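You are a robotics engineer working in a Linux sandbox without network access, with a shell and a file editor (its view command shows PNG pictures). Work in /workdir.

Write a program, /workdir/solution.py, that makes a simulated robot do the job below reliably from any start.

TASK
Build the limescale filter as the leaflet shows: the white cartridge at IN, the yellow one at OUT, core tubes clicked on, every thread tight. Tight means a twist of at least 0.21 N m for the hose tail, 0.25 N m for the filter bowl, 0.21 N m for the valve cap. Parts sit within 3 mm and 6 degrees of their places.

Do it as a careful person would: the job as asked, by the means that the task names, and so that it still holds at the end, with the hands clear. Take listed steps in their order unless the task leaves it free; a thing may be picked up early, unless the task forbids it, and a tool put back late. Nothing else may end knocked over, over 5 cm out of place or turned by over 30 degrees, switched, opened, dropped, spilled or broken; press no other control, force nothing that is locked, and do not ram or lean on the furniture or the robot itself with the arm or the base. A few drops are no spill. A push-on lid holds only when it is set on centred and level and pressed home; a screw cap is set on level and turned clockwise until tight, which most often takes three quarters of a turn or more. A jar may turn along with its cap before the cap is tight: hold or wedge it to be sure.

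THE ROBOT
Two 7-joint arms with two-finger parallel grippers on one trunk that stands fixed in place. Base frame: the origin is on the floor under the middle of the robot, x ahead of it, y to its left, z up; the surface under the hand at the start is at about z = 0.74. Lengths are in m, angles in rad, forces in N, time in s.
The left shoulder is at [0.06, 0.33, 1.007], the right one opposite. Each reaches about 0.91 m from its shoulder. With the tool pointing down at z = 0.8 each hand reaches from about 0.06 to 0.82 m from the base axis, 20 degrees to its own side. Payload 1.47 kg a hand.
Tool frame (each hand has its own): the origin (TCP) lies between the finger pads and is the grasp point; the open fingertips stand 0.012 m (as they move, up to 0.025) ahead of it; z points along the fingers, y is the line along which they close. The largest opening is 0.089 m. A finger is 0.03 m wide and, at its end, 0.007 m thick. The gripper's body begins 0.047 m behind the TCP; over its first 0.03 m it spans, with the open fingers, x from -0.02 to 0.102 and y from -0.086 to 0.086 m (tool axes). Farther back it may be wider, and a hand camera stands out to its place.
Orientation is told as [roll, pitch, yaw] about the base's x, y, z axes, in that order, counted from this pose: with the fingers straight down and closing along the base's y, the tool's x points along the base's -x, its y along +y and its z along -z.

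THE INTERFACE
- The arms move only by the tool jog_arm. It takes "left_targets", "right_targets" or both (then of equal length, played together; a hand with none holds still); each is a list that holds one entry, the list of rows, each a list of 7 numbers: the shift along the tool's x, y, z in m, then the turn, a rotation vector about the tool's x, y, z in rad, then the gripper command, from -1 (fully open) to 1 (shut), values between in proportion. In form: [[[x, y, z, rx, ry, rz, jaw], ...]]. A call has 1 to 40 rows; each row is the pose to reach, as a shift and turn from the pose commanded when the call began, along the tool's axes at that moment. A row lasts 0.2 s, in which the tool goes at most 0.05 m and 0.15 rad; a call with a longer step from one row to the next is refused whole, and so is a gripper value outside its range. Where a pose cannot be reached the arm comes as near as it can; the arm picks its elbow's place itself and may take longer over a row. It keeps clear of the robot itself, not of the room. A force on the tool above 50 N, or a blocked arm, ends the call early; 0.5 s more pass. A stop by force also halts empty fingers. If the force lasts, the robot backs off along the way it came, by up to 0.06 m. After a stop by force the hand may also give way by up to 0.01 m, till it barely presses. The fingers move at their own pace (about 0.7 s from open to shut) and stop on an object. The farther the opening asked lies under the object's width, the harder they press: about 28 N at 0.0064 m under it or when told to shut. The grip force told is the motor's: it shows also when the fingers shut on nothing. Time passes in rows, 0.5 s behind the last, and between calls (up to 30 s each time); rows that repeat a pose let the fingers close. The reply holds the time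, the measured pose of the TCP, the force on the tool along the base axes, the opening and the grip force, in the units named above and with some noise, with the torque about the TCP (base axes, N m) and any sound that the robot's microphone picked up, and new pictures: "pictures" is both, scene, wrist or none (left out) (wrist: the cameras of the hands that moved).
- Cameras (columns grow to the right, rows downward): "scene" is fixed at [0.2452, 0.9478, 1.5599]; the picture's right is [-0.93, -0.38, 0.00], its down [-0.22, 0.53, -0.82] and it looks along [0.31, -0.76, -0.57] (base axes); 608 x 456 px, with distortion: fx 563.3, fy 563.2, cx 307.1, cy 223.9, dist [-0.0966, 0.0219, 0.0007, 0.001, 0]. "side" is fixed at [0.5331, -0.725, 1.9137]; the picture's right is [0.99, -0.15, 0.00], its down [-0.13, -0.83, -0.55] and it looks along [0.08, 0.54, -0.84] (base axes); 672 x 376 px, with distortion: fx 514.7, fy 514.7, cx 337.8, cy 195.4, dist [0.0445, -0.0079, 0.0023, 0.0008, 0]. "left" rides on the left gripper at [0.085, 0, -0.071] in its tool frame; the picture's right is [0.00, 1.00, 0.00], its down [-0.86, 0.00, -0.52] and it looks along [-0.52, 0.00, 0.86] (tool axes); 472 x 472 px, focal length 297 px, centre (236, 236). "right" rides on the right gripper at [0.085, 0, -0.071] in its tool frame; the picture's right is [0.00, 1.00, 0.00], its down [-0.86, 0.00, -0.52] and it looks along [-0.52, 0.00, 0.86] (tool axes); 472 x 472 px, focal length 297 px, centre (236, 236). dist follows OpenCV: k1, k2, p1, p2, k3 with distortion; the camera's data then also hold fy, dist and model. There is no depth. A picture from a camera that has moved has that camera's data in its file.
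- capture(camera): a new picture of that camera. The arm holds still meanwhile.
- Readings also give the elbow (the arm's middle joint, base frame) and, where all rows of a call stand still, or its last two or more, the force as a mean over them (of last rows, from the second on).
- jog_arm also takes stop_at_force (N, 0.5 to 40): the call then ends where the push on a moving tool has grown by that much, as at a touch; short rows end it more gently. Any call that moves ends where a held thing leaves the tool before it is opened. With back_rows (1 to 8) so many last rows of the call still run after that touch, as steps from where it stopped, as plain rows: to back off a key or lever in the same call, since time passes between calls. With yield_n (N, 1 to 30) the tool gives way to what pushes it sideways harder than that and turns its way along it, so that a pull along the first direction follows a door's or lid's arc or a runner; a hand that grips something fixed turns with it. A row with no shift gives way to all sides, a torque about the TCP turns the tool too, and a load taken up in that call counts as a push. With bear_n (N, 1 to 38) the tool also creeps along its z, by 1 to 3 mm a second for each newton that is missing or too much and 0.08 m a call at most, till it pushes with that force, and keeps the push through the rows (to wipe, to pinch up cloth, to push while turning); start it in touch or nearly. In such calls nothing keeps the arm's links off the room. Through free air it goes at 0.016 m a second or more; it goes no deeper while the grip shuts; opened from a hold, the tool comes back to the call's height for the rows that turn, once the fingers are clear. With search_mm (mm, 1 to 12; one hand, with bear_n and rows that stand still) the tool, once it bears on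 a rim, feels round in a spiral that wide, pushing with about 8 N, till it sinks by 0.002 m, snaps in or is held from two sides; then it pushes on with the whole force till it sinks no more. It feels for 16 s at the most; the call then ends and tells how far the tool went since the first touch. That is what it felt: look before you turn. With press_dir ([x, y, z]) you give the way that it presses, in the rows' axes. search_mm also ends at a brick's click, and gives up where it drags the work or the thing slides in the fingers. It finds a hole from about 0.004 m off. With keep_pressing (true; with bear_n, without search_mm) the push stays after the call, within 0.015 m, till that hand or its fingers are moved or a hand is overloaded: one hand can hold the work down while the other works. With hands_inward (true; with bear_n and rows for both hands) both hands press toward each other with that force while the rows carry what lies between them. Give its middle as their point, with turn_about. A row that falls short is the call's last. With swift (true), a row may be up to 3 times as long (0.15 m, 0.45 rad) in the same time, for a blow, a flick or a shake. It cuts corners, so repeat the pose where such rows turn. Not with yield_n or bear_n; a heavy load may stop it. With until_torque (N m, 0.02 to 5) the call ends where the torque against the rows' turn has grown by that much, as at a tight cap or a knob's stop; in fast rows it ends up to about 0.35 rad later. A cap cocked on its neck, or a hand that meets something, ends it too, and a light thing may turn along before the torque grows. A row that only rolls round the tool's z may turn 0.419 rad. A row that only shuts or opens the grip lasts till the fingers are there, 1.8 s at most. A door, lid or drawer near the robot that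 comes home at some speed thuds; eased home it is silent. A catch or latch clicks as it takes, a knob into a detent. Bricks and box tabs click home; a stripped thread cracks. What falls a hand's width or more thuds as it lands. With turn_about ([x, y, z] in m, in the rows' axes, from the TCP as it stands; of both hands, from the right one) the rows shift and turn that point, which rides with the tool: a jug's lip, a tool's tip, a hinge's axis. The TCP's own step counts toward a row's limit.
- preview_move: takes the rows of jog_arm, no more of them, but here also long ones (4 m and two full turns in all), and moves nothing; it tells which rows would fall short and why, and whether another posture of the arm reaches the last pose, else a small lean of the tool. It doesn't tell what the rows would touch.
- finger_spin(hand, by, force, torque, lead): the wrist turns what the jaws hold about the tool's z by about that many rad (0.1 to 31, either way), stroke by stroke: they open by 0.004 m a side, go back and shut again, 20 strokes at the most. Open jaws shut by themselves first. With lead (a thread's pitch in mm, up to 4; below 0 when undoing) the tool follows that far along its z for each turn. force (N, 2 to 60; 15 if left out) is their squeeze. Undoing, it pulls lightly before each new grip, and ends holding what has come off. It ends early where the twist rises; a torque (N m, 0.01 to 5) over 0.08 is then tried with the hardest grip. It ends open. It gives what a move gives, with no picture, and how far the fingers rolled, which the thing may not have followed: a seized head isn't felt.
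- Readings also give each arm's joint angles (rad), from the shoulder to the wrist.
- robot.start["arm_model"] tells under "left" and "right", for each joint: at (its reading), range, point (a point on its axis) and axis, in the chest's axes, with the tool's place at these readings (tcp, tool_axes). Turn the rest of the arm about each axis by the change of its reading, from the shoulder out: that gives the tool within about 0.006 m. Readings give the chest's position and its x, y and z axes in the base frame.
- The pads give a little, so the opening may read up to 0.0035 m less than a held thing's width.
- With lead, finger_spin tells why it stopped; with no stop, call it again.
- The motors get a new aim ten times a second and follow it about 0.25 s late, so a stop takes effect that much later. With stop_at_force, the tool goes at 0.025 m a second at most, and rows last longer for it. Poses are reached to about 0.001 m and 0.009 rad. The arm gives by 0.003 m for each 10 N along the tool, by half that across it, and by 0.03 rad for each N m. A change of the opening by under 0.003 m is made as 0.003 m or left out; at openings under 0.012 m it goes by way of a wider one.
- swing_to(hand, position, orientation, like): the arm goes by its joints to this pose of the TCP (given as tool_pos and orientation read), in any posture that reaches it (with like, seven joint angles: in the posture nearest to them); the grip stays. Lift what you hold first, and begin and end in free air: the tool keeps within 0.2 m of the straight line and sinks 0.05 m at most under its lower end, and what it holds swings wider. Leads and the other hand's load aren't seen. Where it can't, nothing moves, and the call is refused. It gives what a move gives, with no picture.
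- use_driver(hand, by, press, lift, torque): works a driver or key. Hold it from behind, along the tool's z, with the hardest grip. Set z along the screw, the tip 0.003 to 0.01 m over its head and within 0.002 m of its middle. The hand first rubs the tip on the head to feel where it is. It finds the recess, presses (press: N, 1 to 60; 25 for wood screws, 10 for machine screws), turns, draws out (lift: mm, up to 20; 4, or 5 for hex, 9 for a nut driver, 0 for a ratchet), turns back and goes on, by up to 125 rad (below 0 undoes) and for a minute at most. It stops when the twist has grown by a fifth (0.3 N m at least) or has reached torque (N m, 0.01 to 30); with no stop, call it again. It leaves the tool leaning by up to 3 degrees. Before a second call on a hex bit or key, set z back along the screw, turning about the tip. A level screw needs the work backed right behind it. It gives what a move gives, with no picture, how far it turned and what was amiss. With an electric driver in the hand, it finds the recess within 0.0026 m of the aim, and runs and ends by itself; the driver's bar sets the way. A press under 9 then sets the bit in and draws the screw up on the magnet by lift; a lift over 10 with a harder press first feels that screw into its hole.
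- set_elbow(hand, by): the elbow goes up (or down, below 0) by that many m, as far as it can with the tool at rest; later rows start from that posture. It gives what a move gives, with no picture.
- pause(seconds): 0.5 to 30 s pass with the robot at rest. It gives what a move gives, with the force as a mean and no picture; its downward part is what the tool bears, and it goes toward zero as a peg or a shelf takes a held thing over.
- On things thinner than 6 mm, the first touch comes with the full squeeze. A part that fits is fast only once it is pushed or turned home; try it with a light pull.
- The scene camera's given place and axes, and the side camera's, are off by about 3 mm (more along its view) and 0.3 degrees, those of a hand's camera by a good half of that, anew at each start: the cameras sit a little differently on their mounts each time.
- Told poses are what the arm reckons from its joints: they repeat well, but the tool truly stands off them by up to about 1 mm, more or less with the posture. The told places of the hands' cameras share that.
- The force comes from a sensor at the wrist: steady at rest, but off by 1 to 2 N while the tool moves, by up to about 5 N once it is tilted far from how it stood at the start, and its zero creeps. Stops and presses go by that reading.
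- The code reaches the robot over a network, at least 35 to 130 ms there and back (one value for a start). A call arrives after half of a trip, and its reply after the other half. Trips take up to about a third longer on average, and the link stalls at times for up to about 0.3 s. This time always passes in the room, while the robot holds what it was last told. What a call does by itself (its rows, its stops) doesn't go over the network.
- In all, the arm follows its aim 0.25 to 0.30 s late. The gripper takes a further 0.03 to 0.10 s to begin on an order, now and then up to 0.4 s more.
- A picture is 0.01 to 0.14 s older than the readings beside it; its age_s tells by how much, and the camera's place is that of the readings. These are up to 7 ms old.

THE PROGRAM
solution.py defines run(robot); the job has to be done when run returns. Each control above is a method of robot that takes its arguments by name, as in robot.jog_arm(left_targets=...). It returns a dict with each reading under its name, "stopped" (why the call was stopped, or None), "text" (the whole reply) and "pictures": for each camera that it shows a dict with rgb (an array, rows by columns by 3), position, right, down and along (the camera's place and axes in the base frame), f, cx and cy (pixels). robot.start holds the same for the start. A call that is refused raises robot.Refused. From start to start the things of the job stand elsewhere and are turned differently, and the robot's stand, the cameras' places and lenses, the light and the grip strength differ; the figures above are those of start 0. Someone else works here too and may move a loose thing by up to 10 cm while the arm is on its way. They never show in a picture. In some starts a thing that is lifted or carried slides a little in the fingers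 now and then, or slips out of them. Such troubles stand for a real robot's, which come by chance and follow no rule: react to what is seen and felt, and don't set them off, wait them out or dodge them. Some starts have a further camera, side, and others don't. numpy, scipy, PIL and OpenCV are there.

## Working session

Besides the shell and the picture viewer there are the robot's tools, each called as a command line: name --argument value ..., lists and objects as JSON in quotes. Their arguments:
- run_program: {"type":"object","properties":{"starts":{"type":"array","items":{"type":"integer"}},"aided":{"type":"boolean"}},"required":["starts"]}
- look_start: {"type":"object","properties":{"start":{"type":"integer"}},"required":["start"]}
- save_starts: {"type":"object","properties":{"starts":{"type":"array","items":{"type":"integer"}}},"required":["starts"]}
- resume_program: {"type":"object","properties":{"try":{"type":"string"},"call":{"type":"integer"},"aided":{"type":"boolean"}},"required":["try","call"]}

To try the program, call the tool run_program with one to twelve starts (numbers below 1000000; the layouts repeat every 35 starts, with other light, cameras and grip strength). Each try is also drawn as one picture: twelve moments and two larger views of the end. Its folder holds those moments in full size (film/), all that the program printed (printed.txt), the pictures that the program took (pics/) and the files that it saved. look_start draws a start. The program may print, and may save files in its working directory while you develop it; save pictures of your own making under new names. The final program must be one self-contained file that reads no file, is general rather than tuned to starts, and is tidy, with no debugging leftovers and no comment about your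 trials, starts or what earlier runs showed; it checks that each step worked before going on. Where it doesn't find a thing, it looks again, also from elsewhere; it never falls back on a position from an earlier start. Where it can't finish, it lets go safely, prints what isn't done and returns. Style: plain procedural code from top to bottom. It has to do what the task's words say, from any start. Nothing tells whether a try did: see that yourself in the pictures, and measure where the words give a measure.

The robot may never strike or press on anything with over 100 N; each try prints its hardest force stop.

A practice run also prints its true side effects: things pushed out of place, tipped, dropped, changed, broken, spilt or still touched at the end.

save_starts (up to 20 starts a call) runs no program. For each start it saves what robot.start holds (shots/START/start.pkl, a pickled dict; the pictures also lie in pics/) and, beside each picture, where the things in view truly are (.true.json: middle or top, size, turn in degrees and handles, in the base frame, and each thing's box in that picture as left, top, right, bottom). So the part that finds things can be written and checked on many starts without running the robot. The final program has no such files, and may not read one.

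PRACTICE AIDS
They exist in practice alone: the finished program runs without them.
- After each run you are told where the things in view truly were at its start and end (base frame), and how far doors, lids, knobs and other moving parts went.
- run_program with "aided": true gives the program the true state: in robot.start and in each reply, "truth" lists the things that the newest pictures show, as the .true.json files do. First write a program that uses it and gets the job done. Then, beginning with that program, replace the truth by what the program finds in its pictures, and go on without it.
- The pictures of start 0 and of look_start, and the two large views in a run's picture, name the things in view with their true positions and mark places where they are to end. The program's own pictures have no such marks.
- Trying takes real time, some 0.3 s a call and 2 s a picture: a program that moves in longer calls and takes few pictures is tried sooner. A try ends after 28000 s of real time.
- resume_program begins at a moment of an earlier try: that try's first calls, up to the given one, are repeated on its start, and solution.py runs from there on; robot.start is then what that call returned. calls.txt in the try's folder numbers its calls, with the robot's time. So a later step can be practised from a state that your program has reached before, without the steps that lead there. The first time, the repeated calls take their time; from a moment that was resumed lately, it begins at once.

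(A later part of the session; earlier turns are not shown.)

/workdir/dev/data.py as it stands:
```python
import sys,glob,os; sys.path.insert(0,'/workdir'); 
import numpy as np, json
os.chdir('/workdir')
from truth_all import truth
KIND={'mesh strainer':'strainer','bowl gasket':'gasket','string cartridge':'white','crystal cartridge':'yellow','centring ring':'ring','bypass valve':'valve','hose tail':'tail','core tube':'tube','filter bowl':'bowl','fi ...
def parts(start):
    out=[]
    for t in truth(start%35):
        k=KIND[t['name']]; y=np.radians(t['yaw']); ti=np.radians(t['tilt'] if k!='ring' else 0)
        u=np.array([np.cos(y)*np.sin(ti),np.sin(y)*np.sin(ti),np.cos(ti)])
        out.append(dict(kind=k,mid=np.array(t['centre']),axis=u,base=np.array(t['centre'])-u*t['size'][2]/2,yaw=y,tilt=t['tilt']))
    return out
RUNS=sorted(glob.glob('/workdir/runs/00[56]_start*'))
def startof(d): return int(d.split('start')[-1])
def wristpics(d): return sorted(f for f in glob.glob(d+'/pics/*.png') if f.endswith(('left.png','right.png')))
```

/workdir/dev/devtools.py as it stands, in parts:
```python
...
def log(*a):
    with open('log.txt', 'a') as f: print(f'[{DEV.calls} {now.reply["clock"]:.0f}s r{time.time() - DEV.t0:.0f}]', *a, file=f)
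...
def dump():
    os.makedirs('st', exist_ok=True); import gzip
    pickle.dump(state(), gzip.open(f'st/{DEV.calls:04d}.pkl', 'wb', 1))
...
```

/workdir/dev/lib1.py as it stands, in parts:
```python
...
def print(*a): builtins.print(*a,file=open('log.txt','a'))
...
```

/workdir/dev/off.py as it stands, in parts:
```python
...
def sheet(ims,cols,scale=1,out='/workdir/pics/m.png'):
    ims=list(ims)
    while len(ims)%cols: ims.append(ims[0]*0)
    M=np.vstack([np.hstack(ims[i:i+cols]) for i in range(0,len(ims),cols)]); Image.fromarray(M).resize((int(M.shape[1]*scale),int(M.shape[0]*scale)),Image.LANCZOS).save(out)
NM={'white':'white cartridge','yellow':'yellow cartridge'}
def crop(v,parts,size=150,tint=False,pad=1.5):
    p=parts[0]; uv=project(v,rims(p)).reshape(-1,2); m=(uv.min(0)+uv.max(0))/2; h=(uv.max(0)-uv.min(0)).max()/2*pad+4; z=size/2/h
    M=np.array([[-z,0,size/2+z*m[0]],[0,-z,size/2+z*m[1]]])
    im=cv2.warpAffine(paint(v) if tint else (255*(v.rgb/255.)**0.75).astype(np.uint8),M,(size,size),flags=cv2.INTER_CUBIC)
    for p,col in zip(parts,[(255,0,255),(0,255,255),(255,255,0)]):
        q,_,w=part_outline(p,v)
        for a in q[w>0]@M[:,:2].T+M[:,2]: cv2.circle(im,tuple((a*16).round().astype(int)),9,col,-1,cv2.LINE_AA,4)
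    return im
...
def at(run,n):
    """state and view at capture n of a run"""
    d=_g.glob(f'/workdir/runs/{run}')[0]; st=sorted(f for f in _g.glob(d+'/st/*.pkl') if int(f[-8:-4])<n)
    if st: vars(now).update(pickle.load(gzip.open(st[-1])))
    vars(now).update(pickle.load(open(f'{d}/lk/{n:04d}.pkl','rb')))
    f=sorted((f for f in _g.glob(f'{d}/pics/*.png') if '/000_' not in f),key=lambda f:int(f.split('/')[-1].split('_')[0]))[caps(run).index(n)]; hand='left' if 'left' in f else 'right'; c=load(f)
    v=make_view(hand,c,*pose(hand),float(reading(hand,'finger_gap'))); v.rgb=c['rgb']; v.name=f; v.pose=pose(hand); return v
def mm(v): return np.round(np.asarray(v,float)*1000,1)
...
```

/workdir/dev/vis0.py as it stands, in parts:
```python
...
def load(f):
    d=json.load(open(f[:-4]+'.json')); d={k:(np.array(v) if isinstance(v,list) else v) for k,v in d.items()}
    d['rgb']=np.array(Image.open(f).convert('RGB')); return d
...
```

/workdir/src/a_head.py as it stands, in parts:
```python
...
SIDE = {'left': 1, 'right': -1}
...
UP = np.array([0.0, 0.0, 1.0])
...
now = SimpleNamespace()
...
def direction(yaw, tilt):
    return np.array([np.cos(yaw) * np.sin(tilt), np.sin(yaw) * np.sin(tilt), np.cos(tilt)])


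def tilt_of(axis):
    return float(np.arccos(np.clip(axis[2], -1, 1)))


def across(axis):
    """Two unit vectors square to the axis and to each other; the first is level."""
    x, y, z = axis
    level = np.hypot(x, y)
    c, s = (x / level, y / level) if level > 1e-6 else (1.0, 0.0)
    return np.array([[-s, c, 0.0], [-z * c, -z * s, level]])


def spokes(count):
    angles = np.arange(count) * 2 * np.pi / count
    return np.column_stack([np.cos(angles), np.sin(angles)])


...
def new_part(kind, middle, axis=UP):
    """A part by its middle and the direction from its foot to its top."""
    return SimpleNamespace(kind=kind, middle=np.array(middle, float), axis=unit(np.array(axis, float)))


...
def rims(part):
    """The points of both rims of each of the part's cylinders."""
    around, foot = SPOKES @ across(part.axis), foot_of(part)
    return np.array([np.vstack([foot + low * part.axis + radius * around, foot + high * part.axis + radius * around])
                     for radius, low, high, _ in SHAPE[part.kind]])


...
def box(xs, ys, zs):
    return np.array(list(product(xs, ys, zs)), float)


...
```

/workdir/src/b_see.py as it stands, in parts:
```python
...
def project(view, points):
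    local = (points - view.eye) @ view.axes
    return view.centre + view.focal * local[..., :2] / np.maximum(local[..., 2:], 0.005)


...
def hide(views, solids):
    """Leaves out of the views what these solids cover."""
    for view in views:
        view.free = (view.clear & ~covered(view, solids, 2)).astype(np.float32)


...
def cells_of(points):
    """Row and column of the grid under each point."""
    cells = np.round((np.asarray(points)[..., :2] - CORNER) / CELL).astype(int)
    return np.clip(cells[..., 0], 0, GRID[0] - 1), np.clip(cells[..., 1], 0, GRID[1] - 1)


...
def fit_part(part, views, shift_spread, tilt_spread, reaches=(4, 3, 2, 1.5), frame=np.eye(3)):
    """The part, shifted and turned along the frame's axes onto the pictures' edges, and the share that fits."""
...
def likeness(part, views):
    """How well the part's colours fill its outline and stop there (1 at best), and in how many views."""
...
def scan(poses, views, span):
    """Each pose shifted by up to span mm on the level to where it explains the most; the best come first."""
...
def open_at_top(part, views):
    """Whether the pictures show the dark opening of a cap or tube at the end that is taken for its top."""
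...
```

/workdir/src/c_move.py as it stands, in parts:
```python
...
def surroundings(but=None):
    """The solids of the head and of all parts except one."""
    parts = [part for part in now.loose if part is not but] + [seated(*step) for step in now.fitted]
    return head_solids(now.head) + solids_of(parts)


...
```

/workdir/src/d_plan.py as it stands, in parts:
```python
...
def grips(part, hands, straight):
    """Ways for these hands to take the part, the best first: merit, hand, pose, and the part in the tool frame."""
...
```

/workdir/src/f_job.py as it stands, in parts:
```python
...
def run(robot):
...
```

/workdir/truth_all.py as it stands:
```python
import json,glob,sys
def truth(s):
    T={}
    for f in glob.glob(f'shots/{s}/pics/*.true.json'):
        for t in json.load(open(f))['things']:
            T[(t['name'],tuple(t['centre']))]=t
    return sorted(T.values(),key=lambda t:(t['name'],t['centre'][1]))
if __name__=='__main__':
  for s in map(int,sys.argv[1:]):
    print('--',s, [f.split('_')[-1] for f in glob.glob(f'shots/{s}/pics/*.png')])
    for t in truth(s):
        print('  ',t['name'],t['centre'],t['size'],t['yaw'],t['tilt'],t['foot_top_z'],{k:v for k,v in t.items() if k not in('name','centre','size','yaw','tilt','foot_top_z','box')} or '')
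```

```bash
cd /workdir; cat > dev/t45.py <<'EOF'
from off import *
ims=[]
for r,kind,sel in (('032_start294','cap',[156,160,164,178,182,192]),('032_start299','tube',[447,451,455,472,482,486,490,494,505,508,518,522,533,537,549,553,563,570])):
    for n in sel:
        v=at(r,n); p=min((q for q in now.loose if q.kind==kind),key=lambda q:np.linalg.norm(q.middle-v.eye))
        hide([v],[]); now.ends=[]
        q,share=fit_part(p,[v],[0.002,0.002,0.0002],[0.1]*3); flip=open_at_top(q,[v])
        print(r,n,v.hand,p.axis.round(2),now.ends,flip)
        im=crop(v,[q],220); 
        uv=project(v,rims(q)).reshape(-1,2); m=(uv.min(0)+uv.max(0))/2; h=(uv.max(0)-uv.min(0)).max()/2*1.5+4; z=110/h
        im=cv2.warpAffine(v.rgb,np.array([[-z,0,110+z*m[0]],[0,-z,110+z*m[1]]]),(220,220),flags=cv2.INTER_CUBIC)
        cv2.putText(im,str(n),(3,14),0,0.5,(255,255,0),1); ims.append(im)
sheet(ims,6,1.0)
EOF
cd dev; python3 t45.py
```

```text
032_start294 156 right [-1.   -0.01  0.04] [(1, np.float64(0.83), np.float32(0.18))] False
032_start294 160 left [ 0.99 -0.   -0.15] [(1, np.float64(0.76), np.float32(0.76))] True
032_start294 164 right [-1.   -0.    0.07] [(1, np.float64(0.8), np.float32(0.17))] False
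032_start294 178 left [1.   0.02 0.  ] [(1, np.float64(0.83), np.float32(0.83))] True
032_start294 182 right [-0.99 -0.03 -0.12] [(1, np.float64(0.76), np.float32(0.12))] False
032_start294 192 right [0. 0. 1.] [(1, np.float64(0.98), np.float32(-0.01))] False
032_start299 447 right [ 0.01 -1.    0.01] [(-1, np.float64(0.5), np.float32(0.06))] True
032_start299 451 left [-0.01  1.    0.02] [(-1, np.float64(0.35), np.float32(-0.15))] True
032_start299 455 right [ 0.01 -1.    0.02] [(-1, np.float64(0.35), np.float32(0.06))] True
032_start299 472 left [ 0.01 -1.   -0.  ] [] False
032_start299 482 left [-0.7  -0.71 -0.  ] [] False
032_start299 486 left [-0.71 -0.71  0.  ] [(-1, np.float64(0.36), np.float32(0.1))] True
032_start299 490 left [0.71 0.71 0.01] [(-1, np.float64(0.37), np.float32(-0.03))] True
032_start299 494 left [-0.71 -0.71  0.  ] [(-1, np.float64(0.36), np.float32(0.12))] False
032_start299 505 left [0.71 0.71 0.  ] [(-1, np.float64(0.33), np.float32(0.0))] True
032_start299 508 left [-0.7  -0.71  0.07] [(1, np.float64(0.43), np.float32(-0.0))] False
032_start299 518 left [-0.71 -0.71 -0.  ] [] False
032_start299 522 left [-0.7  -0.7   0.08] [] False
032_start299 533 left [0.71 0.71 0.  ] [(-1, np.float64(0.41), np.float32(0.0))] True
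032_start299 537 left [-0.7  -0.71  0.08] [] False
032_start299 549 left [0.71 0.71 0.  ] [] False
032_start299 553 left [-0.71 -0.7   0.08] [(-1, np.float64(0.4), np.float32(0.17))] False
032_start299 563 left [-0.7  -0.71 -0.01] [(-1, np.float64(0.45), np.float32(0.5))] False
032_start299 570 left [-0.7  -0.71 -0.03] [(1, np.float64(0.68), np.float32(0.04))] False
```

View /workdir/pics/m.png

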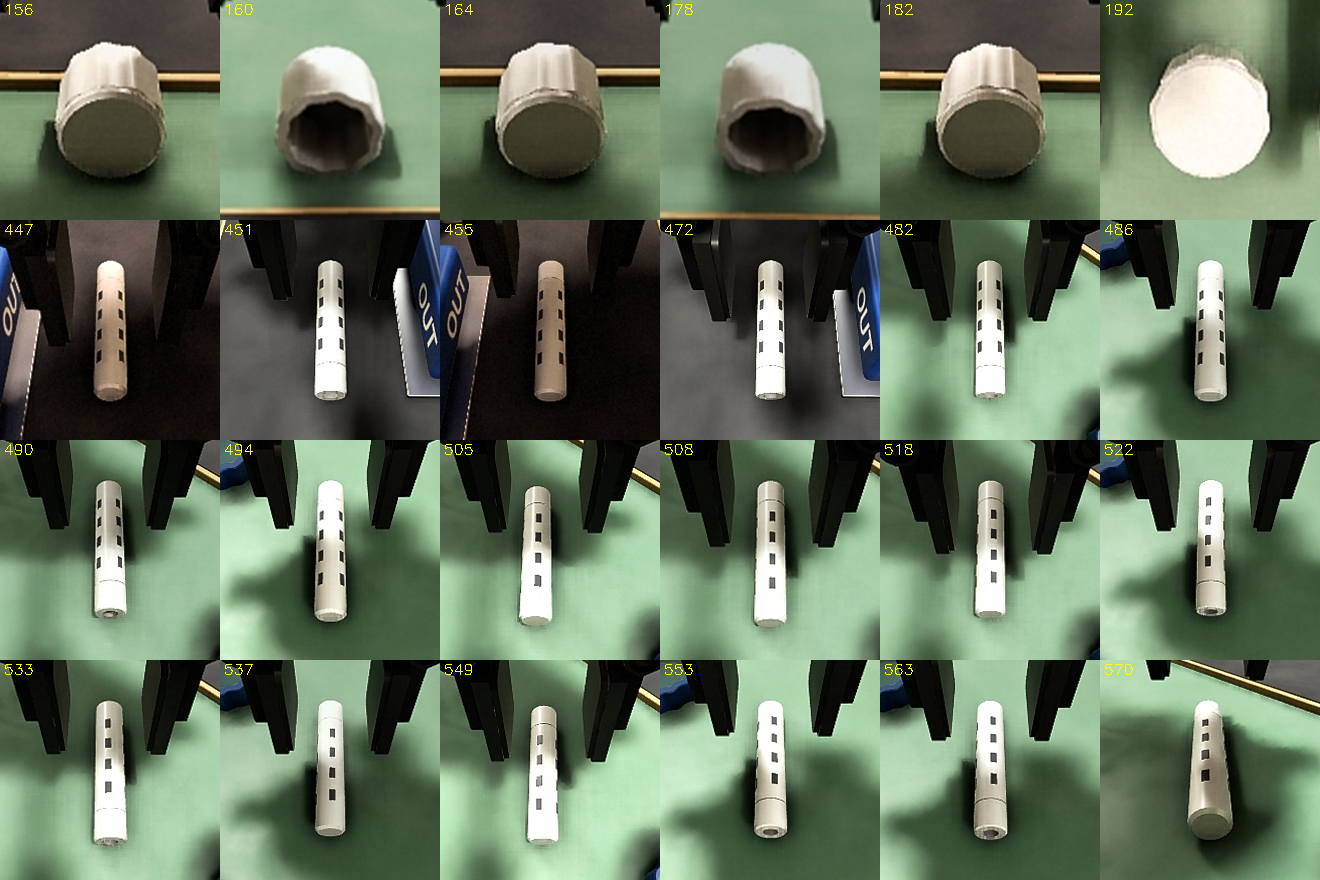

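```bash
cd /workdir; cat > dev/t46.py <<'EOF'
from off import *
v=at('032_start299',482); tube=[q for q in now.loose if q.kind=='tube'][0]
print(mm(tube.middle),tube.axis.round(3), np.unique(now.floor[cells_of(tube.middle+box(np.linspace(-.05,.05,9),np.linspace(-.05,.05,9),[0]))]))
for z in (0.746,0.7469,0.747,0.7475,0.748):
  for yaw,t in ((-135,90),(45,90),(-135,86),(-135,94),(90,90),(0,90),(180,90)):
    tube.middle[2]=z; tube.axis=direction(np.radians(yaw),np.radians(t)); t0=time.time()
    G=grips(tube,list(SIDE),False)
    print(z,yaw,t,' | '.join(f'{g[0]:.2f} {g[1][0]} slant {np.degrees(np.arctan2(g[3].axis[0],-g[3].axis[2])):.0f} lean {tilt_of(-g[2][1][:,2]):.2f}' for g in G[:4]),round(time.time()-t0,1))
EOF
cd dev; python3 t46.py
```

```text
[408.3   3.7 746.9] [-0.703 -0.711 -0.001] [0.74]
0.746 -135 90 1.93 l slant -90 lean 0.00 | 1.93 r slant -90 lean 0.00 | 1.93 l slant 90 lean 0.00 | 1.90 l slant -98 lean 0.13 0.6
0.746 45 90 1.93 l slant -90 lean 0.00 | 1.93 l slant 90 lean 0.00 | 1.93 r slant 90 lean 0.00 | 1.90 l slant 82 lean 0.13 0.2
0.746 -135 86 1.99 l slant 82 lean 0.06 | 1.99 l slant -82 lean 0.06 | 1.99 r slant -82 lean 0.06 | 1.90 l slant -90 lean 0.07 0.2
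0.746 -135 94 2.02 l slant 90 lean 0.07 | 2.02 l slant -90 lean 0.07 | 2.02 r slant -90 lean 0.07 | 1.99 l slant 98 lean 0.06 0.2
0.746 90 90 1.93 l slant -90 lean 0.00 | 1.93 r slant 90 lean 0.00 | 1.90 r slant 82 lean 0.13 | 1.90 l slant -82 lean 0.13 0.2
0.746 0 90 1.53 l slant 90 lean 0.00 | 1.53 r slant 90 lean 0.00 | 1.50 l slant 82 lean 0.13 | 1.50 r slant 82 lean 0.13 0.2
0.746 180 90 1.53 l slant -90 lean 0.00 | 1.53 r slant -90 lean 0.00 | 1.50 l slant -98 lean 0.13 | 1.50 r slant -98 lean 0.13 0.2
0.7469 -135 90 2.16 l slant -90 lean 0.00 | 2.16 r slant -90 lean 0.00 | 2.16 l slant 90 lean 0.00 | 1.96 l slant 98 lean 0.13 0.2
0.7469 45 90 2.16 l slant -90 lean 0.00 | 2.16 l slant 90 lean 0.00 | 2.16 r slant 90 lean 0.00 | 1.96 l slant -82 lean 0.13 0.2
0.7469 -135 86 2.11 l slant -90 lean 0.07 | 2.11 r slant -90 lean 0.07 | 2.11 l slant 90 lean 0.07 | 1.99 l slant 82 lean 0.06 0.3
0.7469 -135 94 2.11 l slant 90 lean 0.07 | 2.11 l slant -90 lean 0.07 | 2.11 r slant -90 lean 0.07 | 1.99 l slant 98 lean 0.06 0.2
0.7469 90 90 2.16 l slant -90 lean 0.00 | 2.16 r slant 90 lean 0.00 | 1.96 l slant -82 lean 0.13 | 1.96 r slant 98 lean 0.13 0.2
0.7469 0 90 1.76 l slant 90 lean 0.00 | 1.76 r slant 90 lean 0.00 | 1.56 l slant 98 lean 0.13 | 1.56 r slant 98 lean 0.13 0.2
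0.7469 180 90 1.76 l slant -90 lean 0.00 | 1.76 r slant -90 lean 0.00 | 1.56 l slant -82 lean 0.13 | 1.56 r slant -82 lean 0.13 0.2
0.747 -135 90 2.16 l slant -90 lean 0.00 | 2.16 r slant -90 lean 0.00 | 2.16 l slant 90 lean 0.00 | 1.96 l slant 98 lean 0.13 0.2
0.747 45 90 2.16 l slant -90 lean 0.00 | 2.16 l slant 90 lean 0.00 | 2.16 r slant 90 lean 0.00 | 1.96 l slant -82 lean 0.13 0.2
0.747 -135 86 2.12 l slant -90 lean 0.07 | 2.12 r slant -90 lean 0.07 | 2.11 l slant 90 lean 0.07 | 1.99 l slant 82 lean 0.06 0.3
0.747 -135 94 2.12 l slant 90 lean 0.07 | 2.11 l slant -90 lean 0.07 | 2.11 r slant -90 lean 0.07 | 1.99 l slant 98 lean 0.06 0.2
0.747 90 90 2.16 l slant -90 lean 0.00 | 2.16 r slant 90 lean 0.00 | 1.96 l slant -82 lean 0.13 | 1.96 r slant 98 lean 0.13 0.2
0.747 0 90 1.76 l slant 90 lean 0.00 | 1.76 r slant 90 lean 0.00 | 1.56 l slant 98 lean 0.13 | 1.56 r slant 98 lean 0.13 0.2
0.747 180 90 1.76 l slant -90 lean 0.00 | 1.76 r slant -90 lean 0.00 | 1.56 l slant -82 lean 0.13 | 1.56 r slant -82 lean 0.13 0.2
0.7475 -135 90 2.16 l slant -90 lean 0.00 | 2.16 r slant -90 lean 0.00 | 2.16 l slant 90 lean 0.00 | 1.96 l slant 98 lean 0.13 0.2
0.7475 45 90 2.16 l slant -90 lean 0.00 | 2.16 l slant 90 lean 0.00 | 2.16 r slant 90 lean 0.00 | 1.96 l slant -82 lean 0.13 0.2
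0.7475 -135 86 2.12 l slant -90 lean 0.07 | 2.12 r slant -90 lean 0.07 | 2.12 l slant 90 lean 0.07 | 1.99 l slant 82 lean 0.06 0.3
0.7475 -135 94 2.12 l slant -90 lean 0.07 | 2.12 r slant -90 lean 0.07 | 2.09 l slant 90 lean 0.07 | 1.99 l slant 98 lean 0.06 0.2
0.7475 90 90 2.16 l slant -90 lean 0.00 | 2.16 r slant 90 lean 0.00 | 1.96 l slant -82 lean 0.13 | 1.96 r slant 98 lean 0.13 0.2
0.7475 0 90 1.76 l slant 90 lean 0.00 | 1.76 r slant 90 lean 0.00 | 1.56 l slant 98 lean 0.13 | 1.56 r slant 98 lean 0.13 0.2
0.7475 180 90 1.76 l slant -90 lean 0.00 | 1.76 r slant -90 lean 0.00 | 1.56 l slant -82 lean 0.13 | 1.56 r slant -82 lean 0.13 0.2
0.748 -135 90 2.16 l slant -90 lean 0.00 | 2.16 r slant -90 lean 0.00 | 2.16 l slant 90 lean 0.00 | 1.96 l slant 98 lean 0.13 0.2
0.748 45 90 2.16 l slant -90 lean 0.00 | 2.16 l slant 90 lean 0.00 | 2.16 r slant 90 lean 0.00 | 1.96 l slant -82 lean 0.13 0.2
0.748 -135 86 2.12 l slant -90 lean 0.07 | 2.12 r slant -90 lean 0.07 | 2.12 l slant 90 lean 0.07 | 1.99 l slant 82 lean 0.06 0.3
0.748 -135 94 2.90 l slant 60 lean 0.59 | 2.12 l slant 90 lean 0.07 | 2.11 l slant -90 lean 0.07 | 2.11 r slant -90 lean 0.07 0.3
0.748 90 90 2.16 l slant -90 lean 0.00 | 2.16 r slant 90 lean 0.00 | 1.96 l slant -82 lean 0.13 | 1.96 r slant 98 lean 0.13 0.2
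0.748 0 90 1.76 l slant 90 lean 0.00 | 1.76 r slant 90 lean 0.00 | 1.56 l slant 98 lean 0.13 | 1.56 r slant 98 lean 0.13 0.2
0.748 180 90 1.76 l slant -90 lean 0.00 | 1.76 r slant -90 lean 0.00 | 1.56 l slant -82 lean 0.13 | 1.56 r slant -82 lean 0.13 0.2
```

```bash
cd /workdir; cat dev/data.py; ls dev; grep -n "ends" dev/t*.py | cut -c1-160 | head
```

```text
import sys,glob,os; sys.path.insert(0,'/workdir'); 
import numpy as np, json
os.chdir('/workdir')
from truth_all import truth
KIND={'mesh strainer':'strainer','bowl gasket':'gasket','string cartridge':'white','crystal cartridge':'yellow','centring ring':'ring','bypass valve':'valve','hose tail':'tail','core tube':'tube','filter bowl':'bowl','filter head':'head'}
def parts(start):
    out=[]
    for t in truth(start%35):
        k=KIND[t['name']]; y=np.radians(t['yaw']); ti=np.radians(t['tilt'] if k!='ring' else 0)
        u=np.array([np.cos(y)*np.sin(ti),np.sin(y)*np.sin(ti),np.cos(ti)])
        out.append(dict(kind=k,mid=np.array(t['centre']),axis=u,base=np.array(t['centre'])-u*t['size'][2]/2,yaw=y,tilt=t['tilt']))
    return out
RUNS=sorted(glob.glob('/workdir/runs/00[56]_start*'))
def startof(d): return int(d.split('start')[-1])
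def wristpics(d): return sorted(f for f in glob.glob(d+'/pics/*.png') if f.endswith(('left.png','right.png')))
__pycache__
all3.sh
build.sh
cls.py
colstat.py
colstat2.py
data.py
devtools.py
drops.py
e1.py
e2.py
e3.py
e4.py
e40.py
e41.py
e42.py
e43.py
e44.py
e45.py
e46.py
e47.py
e48.py
e49.py
e50.py
e51.py
e52.py
e53.py
ed.py
fit0.py
headfit.py
k0.npy
last.sh
lg.sh
lib0.py
lib1.py
mont.py
off.py
old
options.json
p1.py
p2.py
p3.py
p4.py
partfit.py
sh.py
t1.py
t10.py
t11.py
t12.py
t13.py
t14.py
t15.py
t16.py
t17.py
t18.py
t2.py
t20.py
t21.py
t22.py
t23.py
t24.py
t25.py
t26.py
t27.py
t28.py
t29.py
t3.py
t30.py
t31.py
t32.py
t33.py
t34.py
t4.py
t40.py
t41.py
t42.py
t43.py
t44.py
t45.py
t46.py
t5.py
t6.py
t7.py
t8.py
t9.py
vis0.py
dev/t17.py:4:    v=at('019_start93',n); p=[p for p in now.loose if p.kind=='cap'][0]; now.ends=[]
dev/t17.py:5:    hide([v],[]); q,m=sharpen(scan([p],[v],8)[0],[v]); print(n,now.ends,p.axis.round(2),q.axis.round(2),m); ims.append(crop(v,[q],280,pad=2))
dev/t45.py:6:        hide([v],[]); now.ends=[]
dev/t45.py:8:        print(r,n,v.hand,p.axis.round(2),now.ends,flip)
```

```bash
cd /workdir; cat > dev/t47.py <<'EOF'
from off import *
import re,glob,pickle
from multiprocessing import Pool
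def job(d):
    out=[]; run=d.split('/')[-1]; s=int(run.split('start')[-1]); T=parts(s)
    for l in open(d+'/log.txt'):
        m=re.search(r'\[(\d+) .* again (\w+)\((.*?),(.*?),(\S+) t(\d+) y',l)
        if not m: continue
        n=int(m.group(1)); mid=np.array(m.groups()[2:5],float)/1000
        if int(m.group(6))<45 or int(m.group(6))>135: continue
        try: v=at(run,n)
        except Exception as e: continue
        c=[p for p in now.loose if np.linalg.norm(p.middle-mid)<0.0005]
        if not c: continue
        part=c[0]; t=[t for t in T if NM.get(t['kind'],t['kind'])==part.kind and np.linalg.norm(t['mid']-mid)<0.006]
        distance=np.linalg.norm(part.middle-v.eye); others=surroundings(part)[2:]
        hide([v],[s_ for s_ in others if np.linalg.norm(s_.mean(axis=0)-v.eye)<distance])
        uneven=np.ptp(now.floor[cells_of(part.middle+1.3*(rims(part)-part.middle))])>0.001
        res={}
        starts=[part,scan([part],[v],10)[0]]+[new_part(part.kind,part.middle+[x,y,0],part.axis) for x,y in 0.004*spokes(6)]
        level=across(part.axis)[0]; fr=np.column_stack([np.cross(level,UP),level,UP])
        for name,z,pitch in (('old',0.001 if uneven else 0.0002,0.1),('z',0.00005,0.1),('p01',0.0002,0.01),('p003',0.00005,0.003),('p001',0.00001,0.001)):
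            G=[fit_part(st,[v],[0.002,0.002,z],[pitch,pitch,0.1],frame=fr) for st in starts]
            q,sh=max(G,key=lambda g:likeness(g[0],[v])[0]+0.5*g[1]); res[name]=(q.middle,q.axis,likeness(q,[v])[0]+0.5*sh)
        res['prior']=(part.middle,part.axis,0)
        now.ends=[]
        if part.kind in('cap','tube'): open_at_top(q,[v])
        out.append((run,n,part.kind,uneven,t[0] if t else None,res,now.ends,v.pose))
    return out
R=sum(Pool(2).map(job,sorted(glob.glob('/workdir/runs/029_*')+glob.glob('/workdir/runs/03[012]_*'))),[])
pickle.dump(R,open('/workdir/dev/t47.pkl','wb')); print(len(R))
EOF
cd dev; time python3 t47.py; cat > t47b.py <<'EOF'
import pickle,numpy as np
R=pickle.load(open('/workdir/dev/t47.pkl','rb'))
for kind in sorted({r[2] for r in R}):
  for un in (False,True):
    S=[r for r in R if r[2]==kind and r[4] and r[3]==un]
    if not S: continue
    print(kind,'uneven' if un else 'even',len(S))
    for name in S[0][5]:
        e=np.array([r[5][name][0]-r[4]['mid'] for r in S])*1000
        dt=np.array([np.degrees(np.arccos(abs(r[5][name][1][2])))-min(r[4]['tilt'],180-r[4]['tilt']) for r in S])
        print(f'   {name:6s} xy p50 {np.median(np.hypot(e[:,0],e[:,1])):.1f} p90 {np.percentile(np.hypot(e[:,0],e[:,1]),90):.1f} max {np.hypot(e[:,0],e[:,1]).max():.1f} | z mean {e[:,2].mean():.1f} p90 {np.percentile(abs(e[:,2]),90):.1f} | tilt p50 {np.median(abs(dt)):.1f} p90 {np.percentile(abs(dt),90):.1f} | merit {np.mean([r[5][name][2] for r in S]):.2f} min {np.min([r[5][name][2] for r in S]):.2f}')
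for r in R:
    if r[2]=='cap': print(r[0],r[1],[(e[0],float(e[1]),round(float(e[2]),2)) for e in r[6]])
EOF
python3 t47b.py
```

```text
164
bowl even 3
   old    xy p50 1.4 p90 3.2 max 3.7 | z mean 0.1 p90 0.3 | tilt p50 1.3 p90 1.5 | merit 1.10 min 1.00
   z      xy p50 1.4 p90 3.0 max 3.5 | z mean 0.2 p90 0.3 | tilt p50 1.0 p90 1.3 | merit 1.09 min 0.95
   p01    xy p50 1.2 p90 2.7 max 3.1 | z mean 0.1 p90 0.3 | tilt p50 0.3 p90 0.4 | merit 1.09 min 0.97
   p003   xy p50 1.0 p90 2.7 max 3.1 | z mean 0.2 p90 0.3 | tilt p50 0.6 p90 0.6 | merit 1.08 min 0.95
   p001   xy p50 1.0 p90 2.7 max 3.1 | z mean 0.2 p90 0.3 | tilt p50 0.5 p90 0.7 | merit 1.08 min 0.96
   prior  xy p50 1.1 p90 1.6 max 1.7 | z mean 0.2 p90 0.3 | tilt p50 0.5 p90 0.7 | merit 0.00 min 0.00
bowl uneven 29
   old    xy p50 2.1 p90 12.4 max 15.5 | z mean -0.7 p90 2.0 | tilt p50 0.9 p90 2.5 | merit 1.06 min 0.47
   z      xy p50 1.8 p90 12.5 max 15.5 | z mean -0.5 p90 1.6 | tilt p50 1.2 p90 4.4 | merit 1.04 min 0.48
   p01    xy p50 1.8 p90 12.0 max 15.5 | z mean -0.5 p90 1.6 | tilt p50 0.3 p90 0.9 | merit 1.05 min 0.44
   p003   xy p50 1.7 p90 12.0 max 15.5 | z mean -0.5 p90 1.6 | tilt p50 0.4 p90 1.0 | merit 1.04 min 0.44
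   p001   xy p50 1.7 p90 11.9 max 15.5 | z mean -0.4 p90 1.6 | tilt p50 0.4 p90 1.0 | merit 1.04 min 0.45
   prior  xy p50 1.5 p90 2.3 max 4.7 | z mean -0.4 p90 1.6 | tilt p50 0.4 p90 1.0 | merit 0.00 min 0.00
strainer even 2
   old    xy p50 1.1 p90 1.6 max 1.7 | z mean -0.5 p90 0.8 | tilt p50 0.9 p90 1.1 | merit 0.89 min 0.77
   z      xy p50 1.1 p90 1.6 max 1.7 | z mean -0.5 p90 0.8 | tilt p50 0.9 p90 1.1 | merit 0.88 min 0.76
   p01    xy p50 1.4 p90 1.9 max 2.0 | z mean -0.4 p90 0.7 | tilt p50 1.2 p90 1.3 | merit 0.89 min 0.79
   p003   xy p50 1.5 p90 2.1 max 2.2 | z mean -0.5 p90 0.8 | tilt p50 1.3 p90 1.4 | merit 0.88 min 0.79
   p001   xy p50 1.5 p90 2.2 max 2.4 | z mean -0.5 p90 0.8 | tilt p50 1.4 p90 1.4 | merit 0.88 min 0.79
   prior  xy p50 0.7 p90 0.8 max 0.8 | z mean -0.5 p90 0.8 | tilt p50 1.4 p90 1.5 | merit 0.00 min 0.00
strainer uneven 2
   old    xy p50 0.9 p90 1.5 max 1.6 | z mean -0.6 p90 0.9 | tilt p50 1.2 p90 2.1 | merit 0.96 min 0.90
   z      xy p50 1.3 p90 1.5 max 1.6 | z mean -0.1 p90 0.2 | tilt p50 2.1 p90 2.4 | merit 0.96 min 0.91
   p01    xy p50 1.1 p90 1.6 max 1.7 | z mean -0.1 p90 0.2 | tilt p50 3.7 p90 4.9 | merit 0.94 min 0.86
   p003   xy p50 1.1 p90 1.6 max 1.7 | z mean -0.1 p90 0.2 | tilt p50 3.8 p90 5.0 | merit 0.93 min 0.87
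   p001   xy p50 1.1 p90 1.6 max 1.7 | z mean -0.1 p90 0.2 | tilt p50 3.9 p90 5.0 | merit 0.93 min 0.87
   prior  xy p50 1.0 p90 1.2 max 1.2 | z mean -0.1 p90 0.2 | tilt p50 3.9 p90 5.0 | merit 0.00 min 0.00
tail even 30
   old    xy p50 2.1 p90 5.4 max 12.8 | z mean -0.4 p90 0.7 | tilt p50 1.2 p90 2.6 | merit 1.01 min 0.11
   z      xy p50 2.2 p90 5.4 max 12.8 | z mean -0.4 p90 0.8 | tilt p50 1.2 p90 2.6 | merit 1.01 min 0.11
   p01    xy p50 2.1 p90 5.3 max 12.7 | z mean -0.4 p90 0.7 | tilt p50 1.0 p90 2.8 | merit 1.00 min 0.11
   p003   xy p50 2.1 p90 5.3 max 12.3 | z mean -0.4 p90 0.8 | tilt p50 1.2 p90 3.2 | merit 1.00 min 0.12
   p001   xy p50 2.1 p90 5.3 max 12.3 | z mean -0.4 p90 0.8 | tilt p50 1.2 p90 3.2 | merit 1.00 min 0.12
   prior  xy p50 1.4 p90 4.7 max 5.1 | z mean -0.4 p90 0.8 | tilt p50 1.2 p90 3.2 | merit 0.00 min 0.00
tail uneven 28
   old    xy p50 2.8 p90 4.7 max 7.9 | z mean -0.3 p90 2.0 | tilt p50 1.4 p90 4.0 | merit 0.98 min 0.79
   z      xy p50 2.9 p90 4.7 max 6.9 | z mean -0.5 p90 1.4 | tilt p50 1.4 p90 2.2 | merit 0.97 min 0.79
   p01    xy p50 3.1 p90 4.7 max 7.8 | z mean -0.4 p90 1.3 | tilt p50 1.5 p90 2.5 | merit 0.95 min 0.74
   p003   xy p50 2.9 p90 4.5 max 7.8 | z mean -0.5 p90 1.4 | tilt p50 1.5 p90 2.8 | merit 0.95 min 0.73
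   p001   xy p50 2.8 p90 4.5 max 7.8 | z mean -0.5 p90 1.4 | tilt p50 1.5 p90 2.8 | merit 0.95 min 0.73
   prior  xy p50 1.3 p90 1.7 max 3.4 | z mean -0.5 p90 1.4 | tilt p50 1.5 p90 2.8 | merit 0.00 min 0.00
valve uneven 2
   old    xy p50 2.4 p90 2.8 max 2.9 | z mean 0.3 p90 0.6 | tilt p50 12.9 p90 14.1 | merit 1.14 min 1.04
   z      xy p50 1.8 p90 1.9 max 1.9 | z mean 0.3 p90 0.6 | tilt p50 12.9 p90 13.9 | merit 1.12 min 1.03
   p01    xy p50 2.2 p90 2.4 max 2.4 | z mean 0.3 p90 0.6 | tilt p50 9.3 p90 13.1 | merit 1.04 min 0.99
   p003   xy p50 2.2 p90 2.4 max 2.4 | z mean 0.3 p90 0.6 | tilt p50 9.4 p90 13.4 | merit 1.04 min 0.99
   p001   xy p50 2.2 p90 2.4 max 2.5 | z mean 0.3 p90 0.6 | tilt p50 9.4 p90 13.4 | merit 1.04 min 0.97
   prior  xy p50 1.3 p90 1.7 max 1.8 | z mean 0.3 p90 0.6 | tilt p50 9.4 p90 13.4 | merit 0.00 min 0.00
032_start294 156 [(1, 0.82, 0.17)]
032_start294 160 [(1, 0.72, 0.82)]
032_start294 164 [(1, 0.81, 0.21)]
032_start294 178 [(1, 0.74, 0.78)]
032_start294 182 [(1, 0.7, -0.01)]
real	1m18.795s
user	2m15.638s
sys	0m0.960s
```

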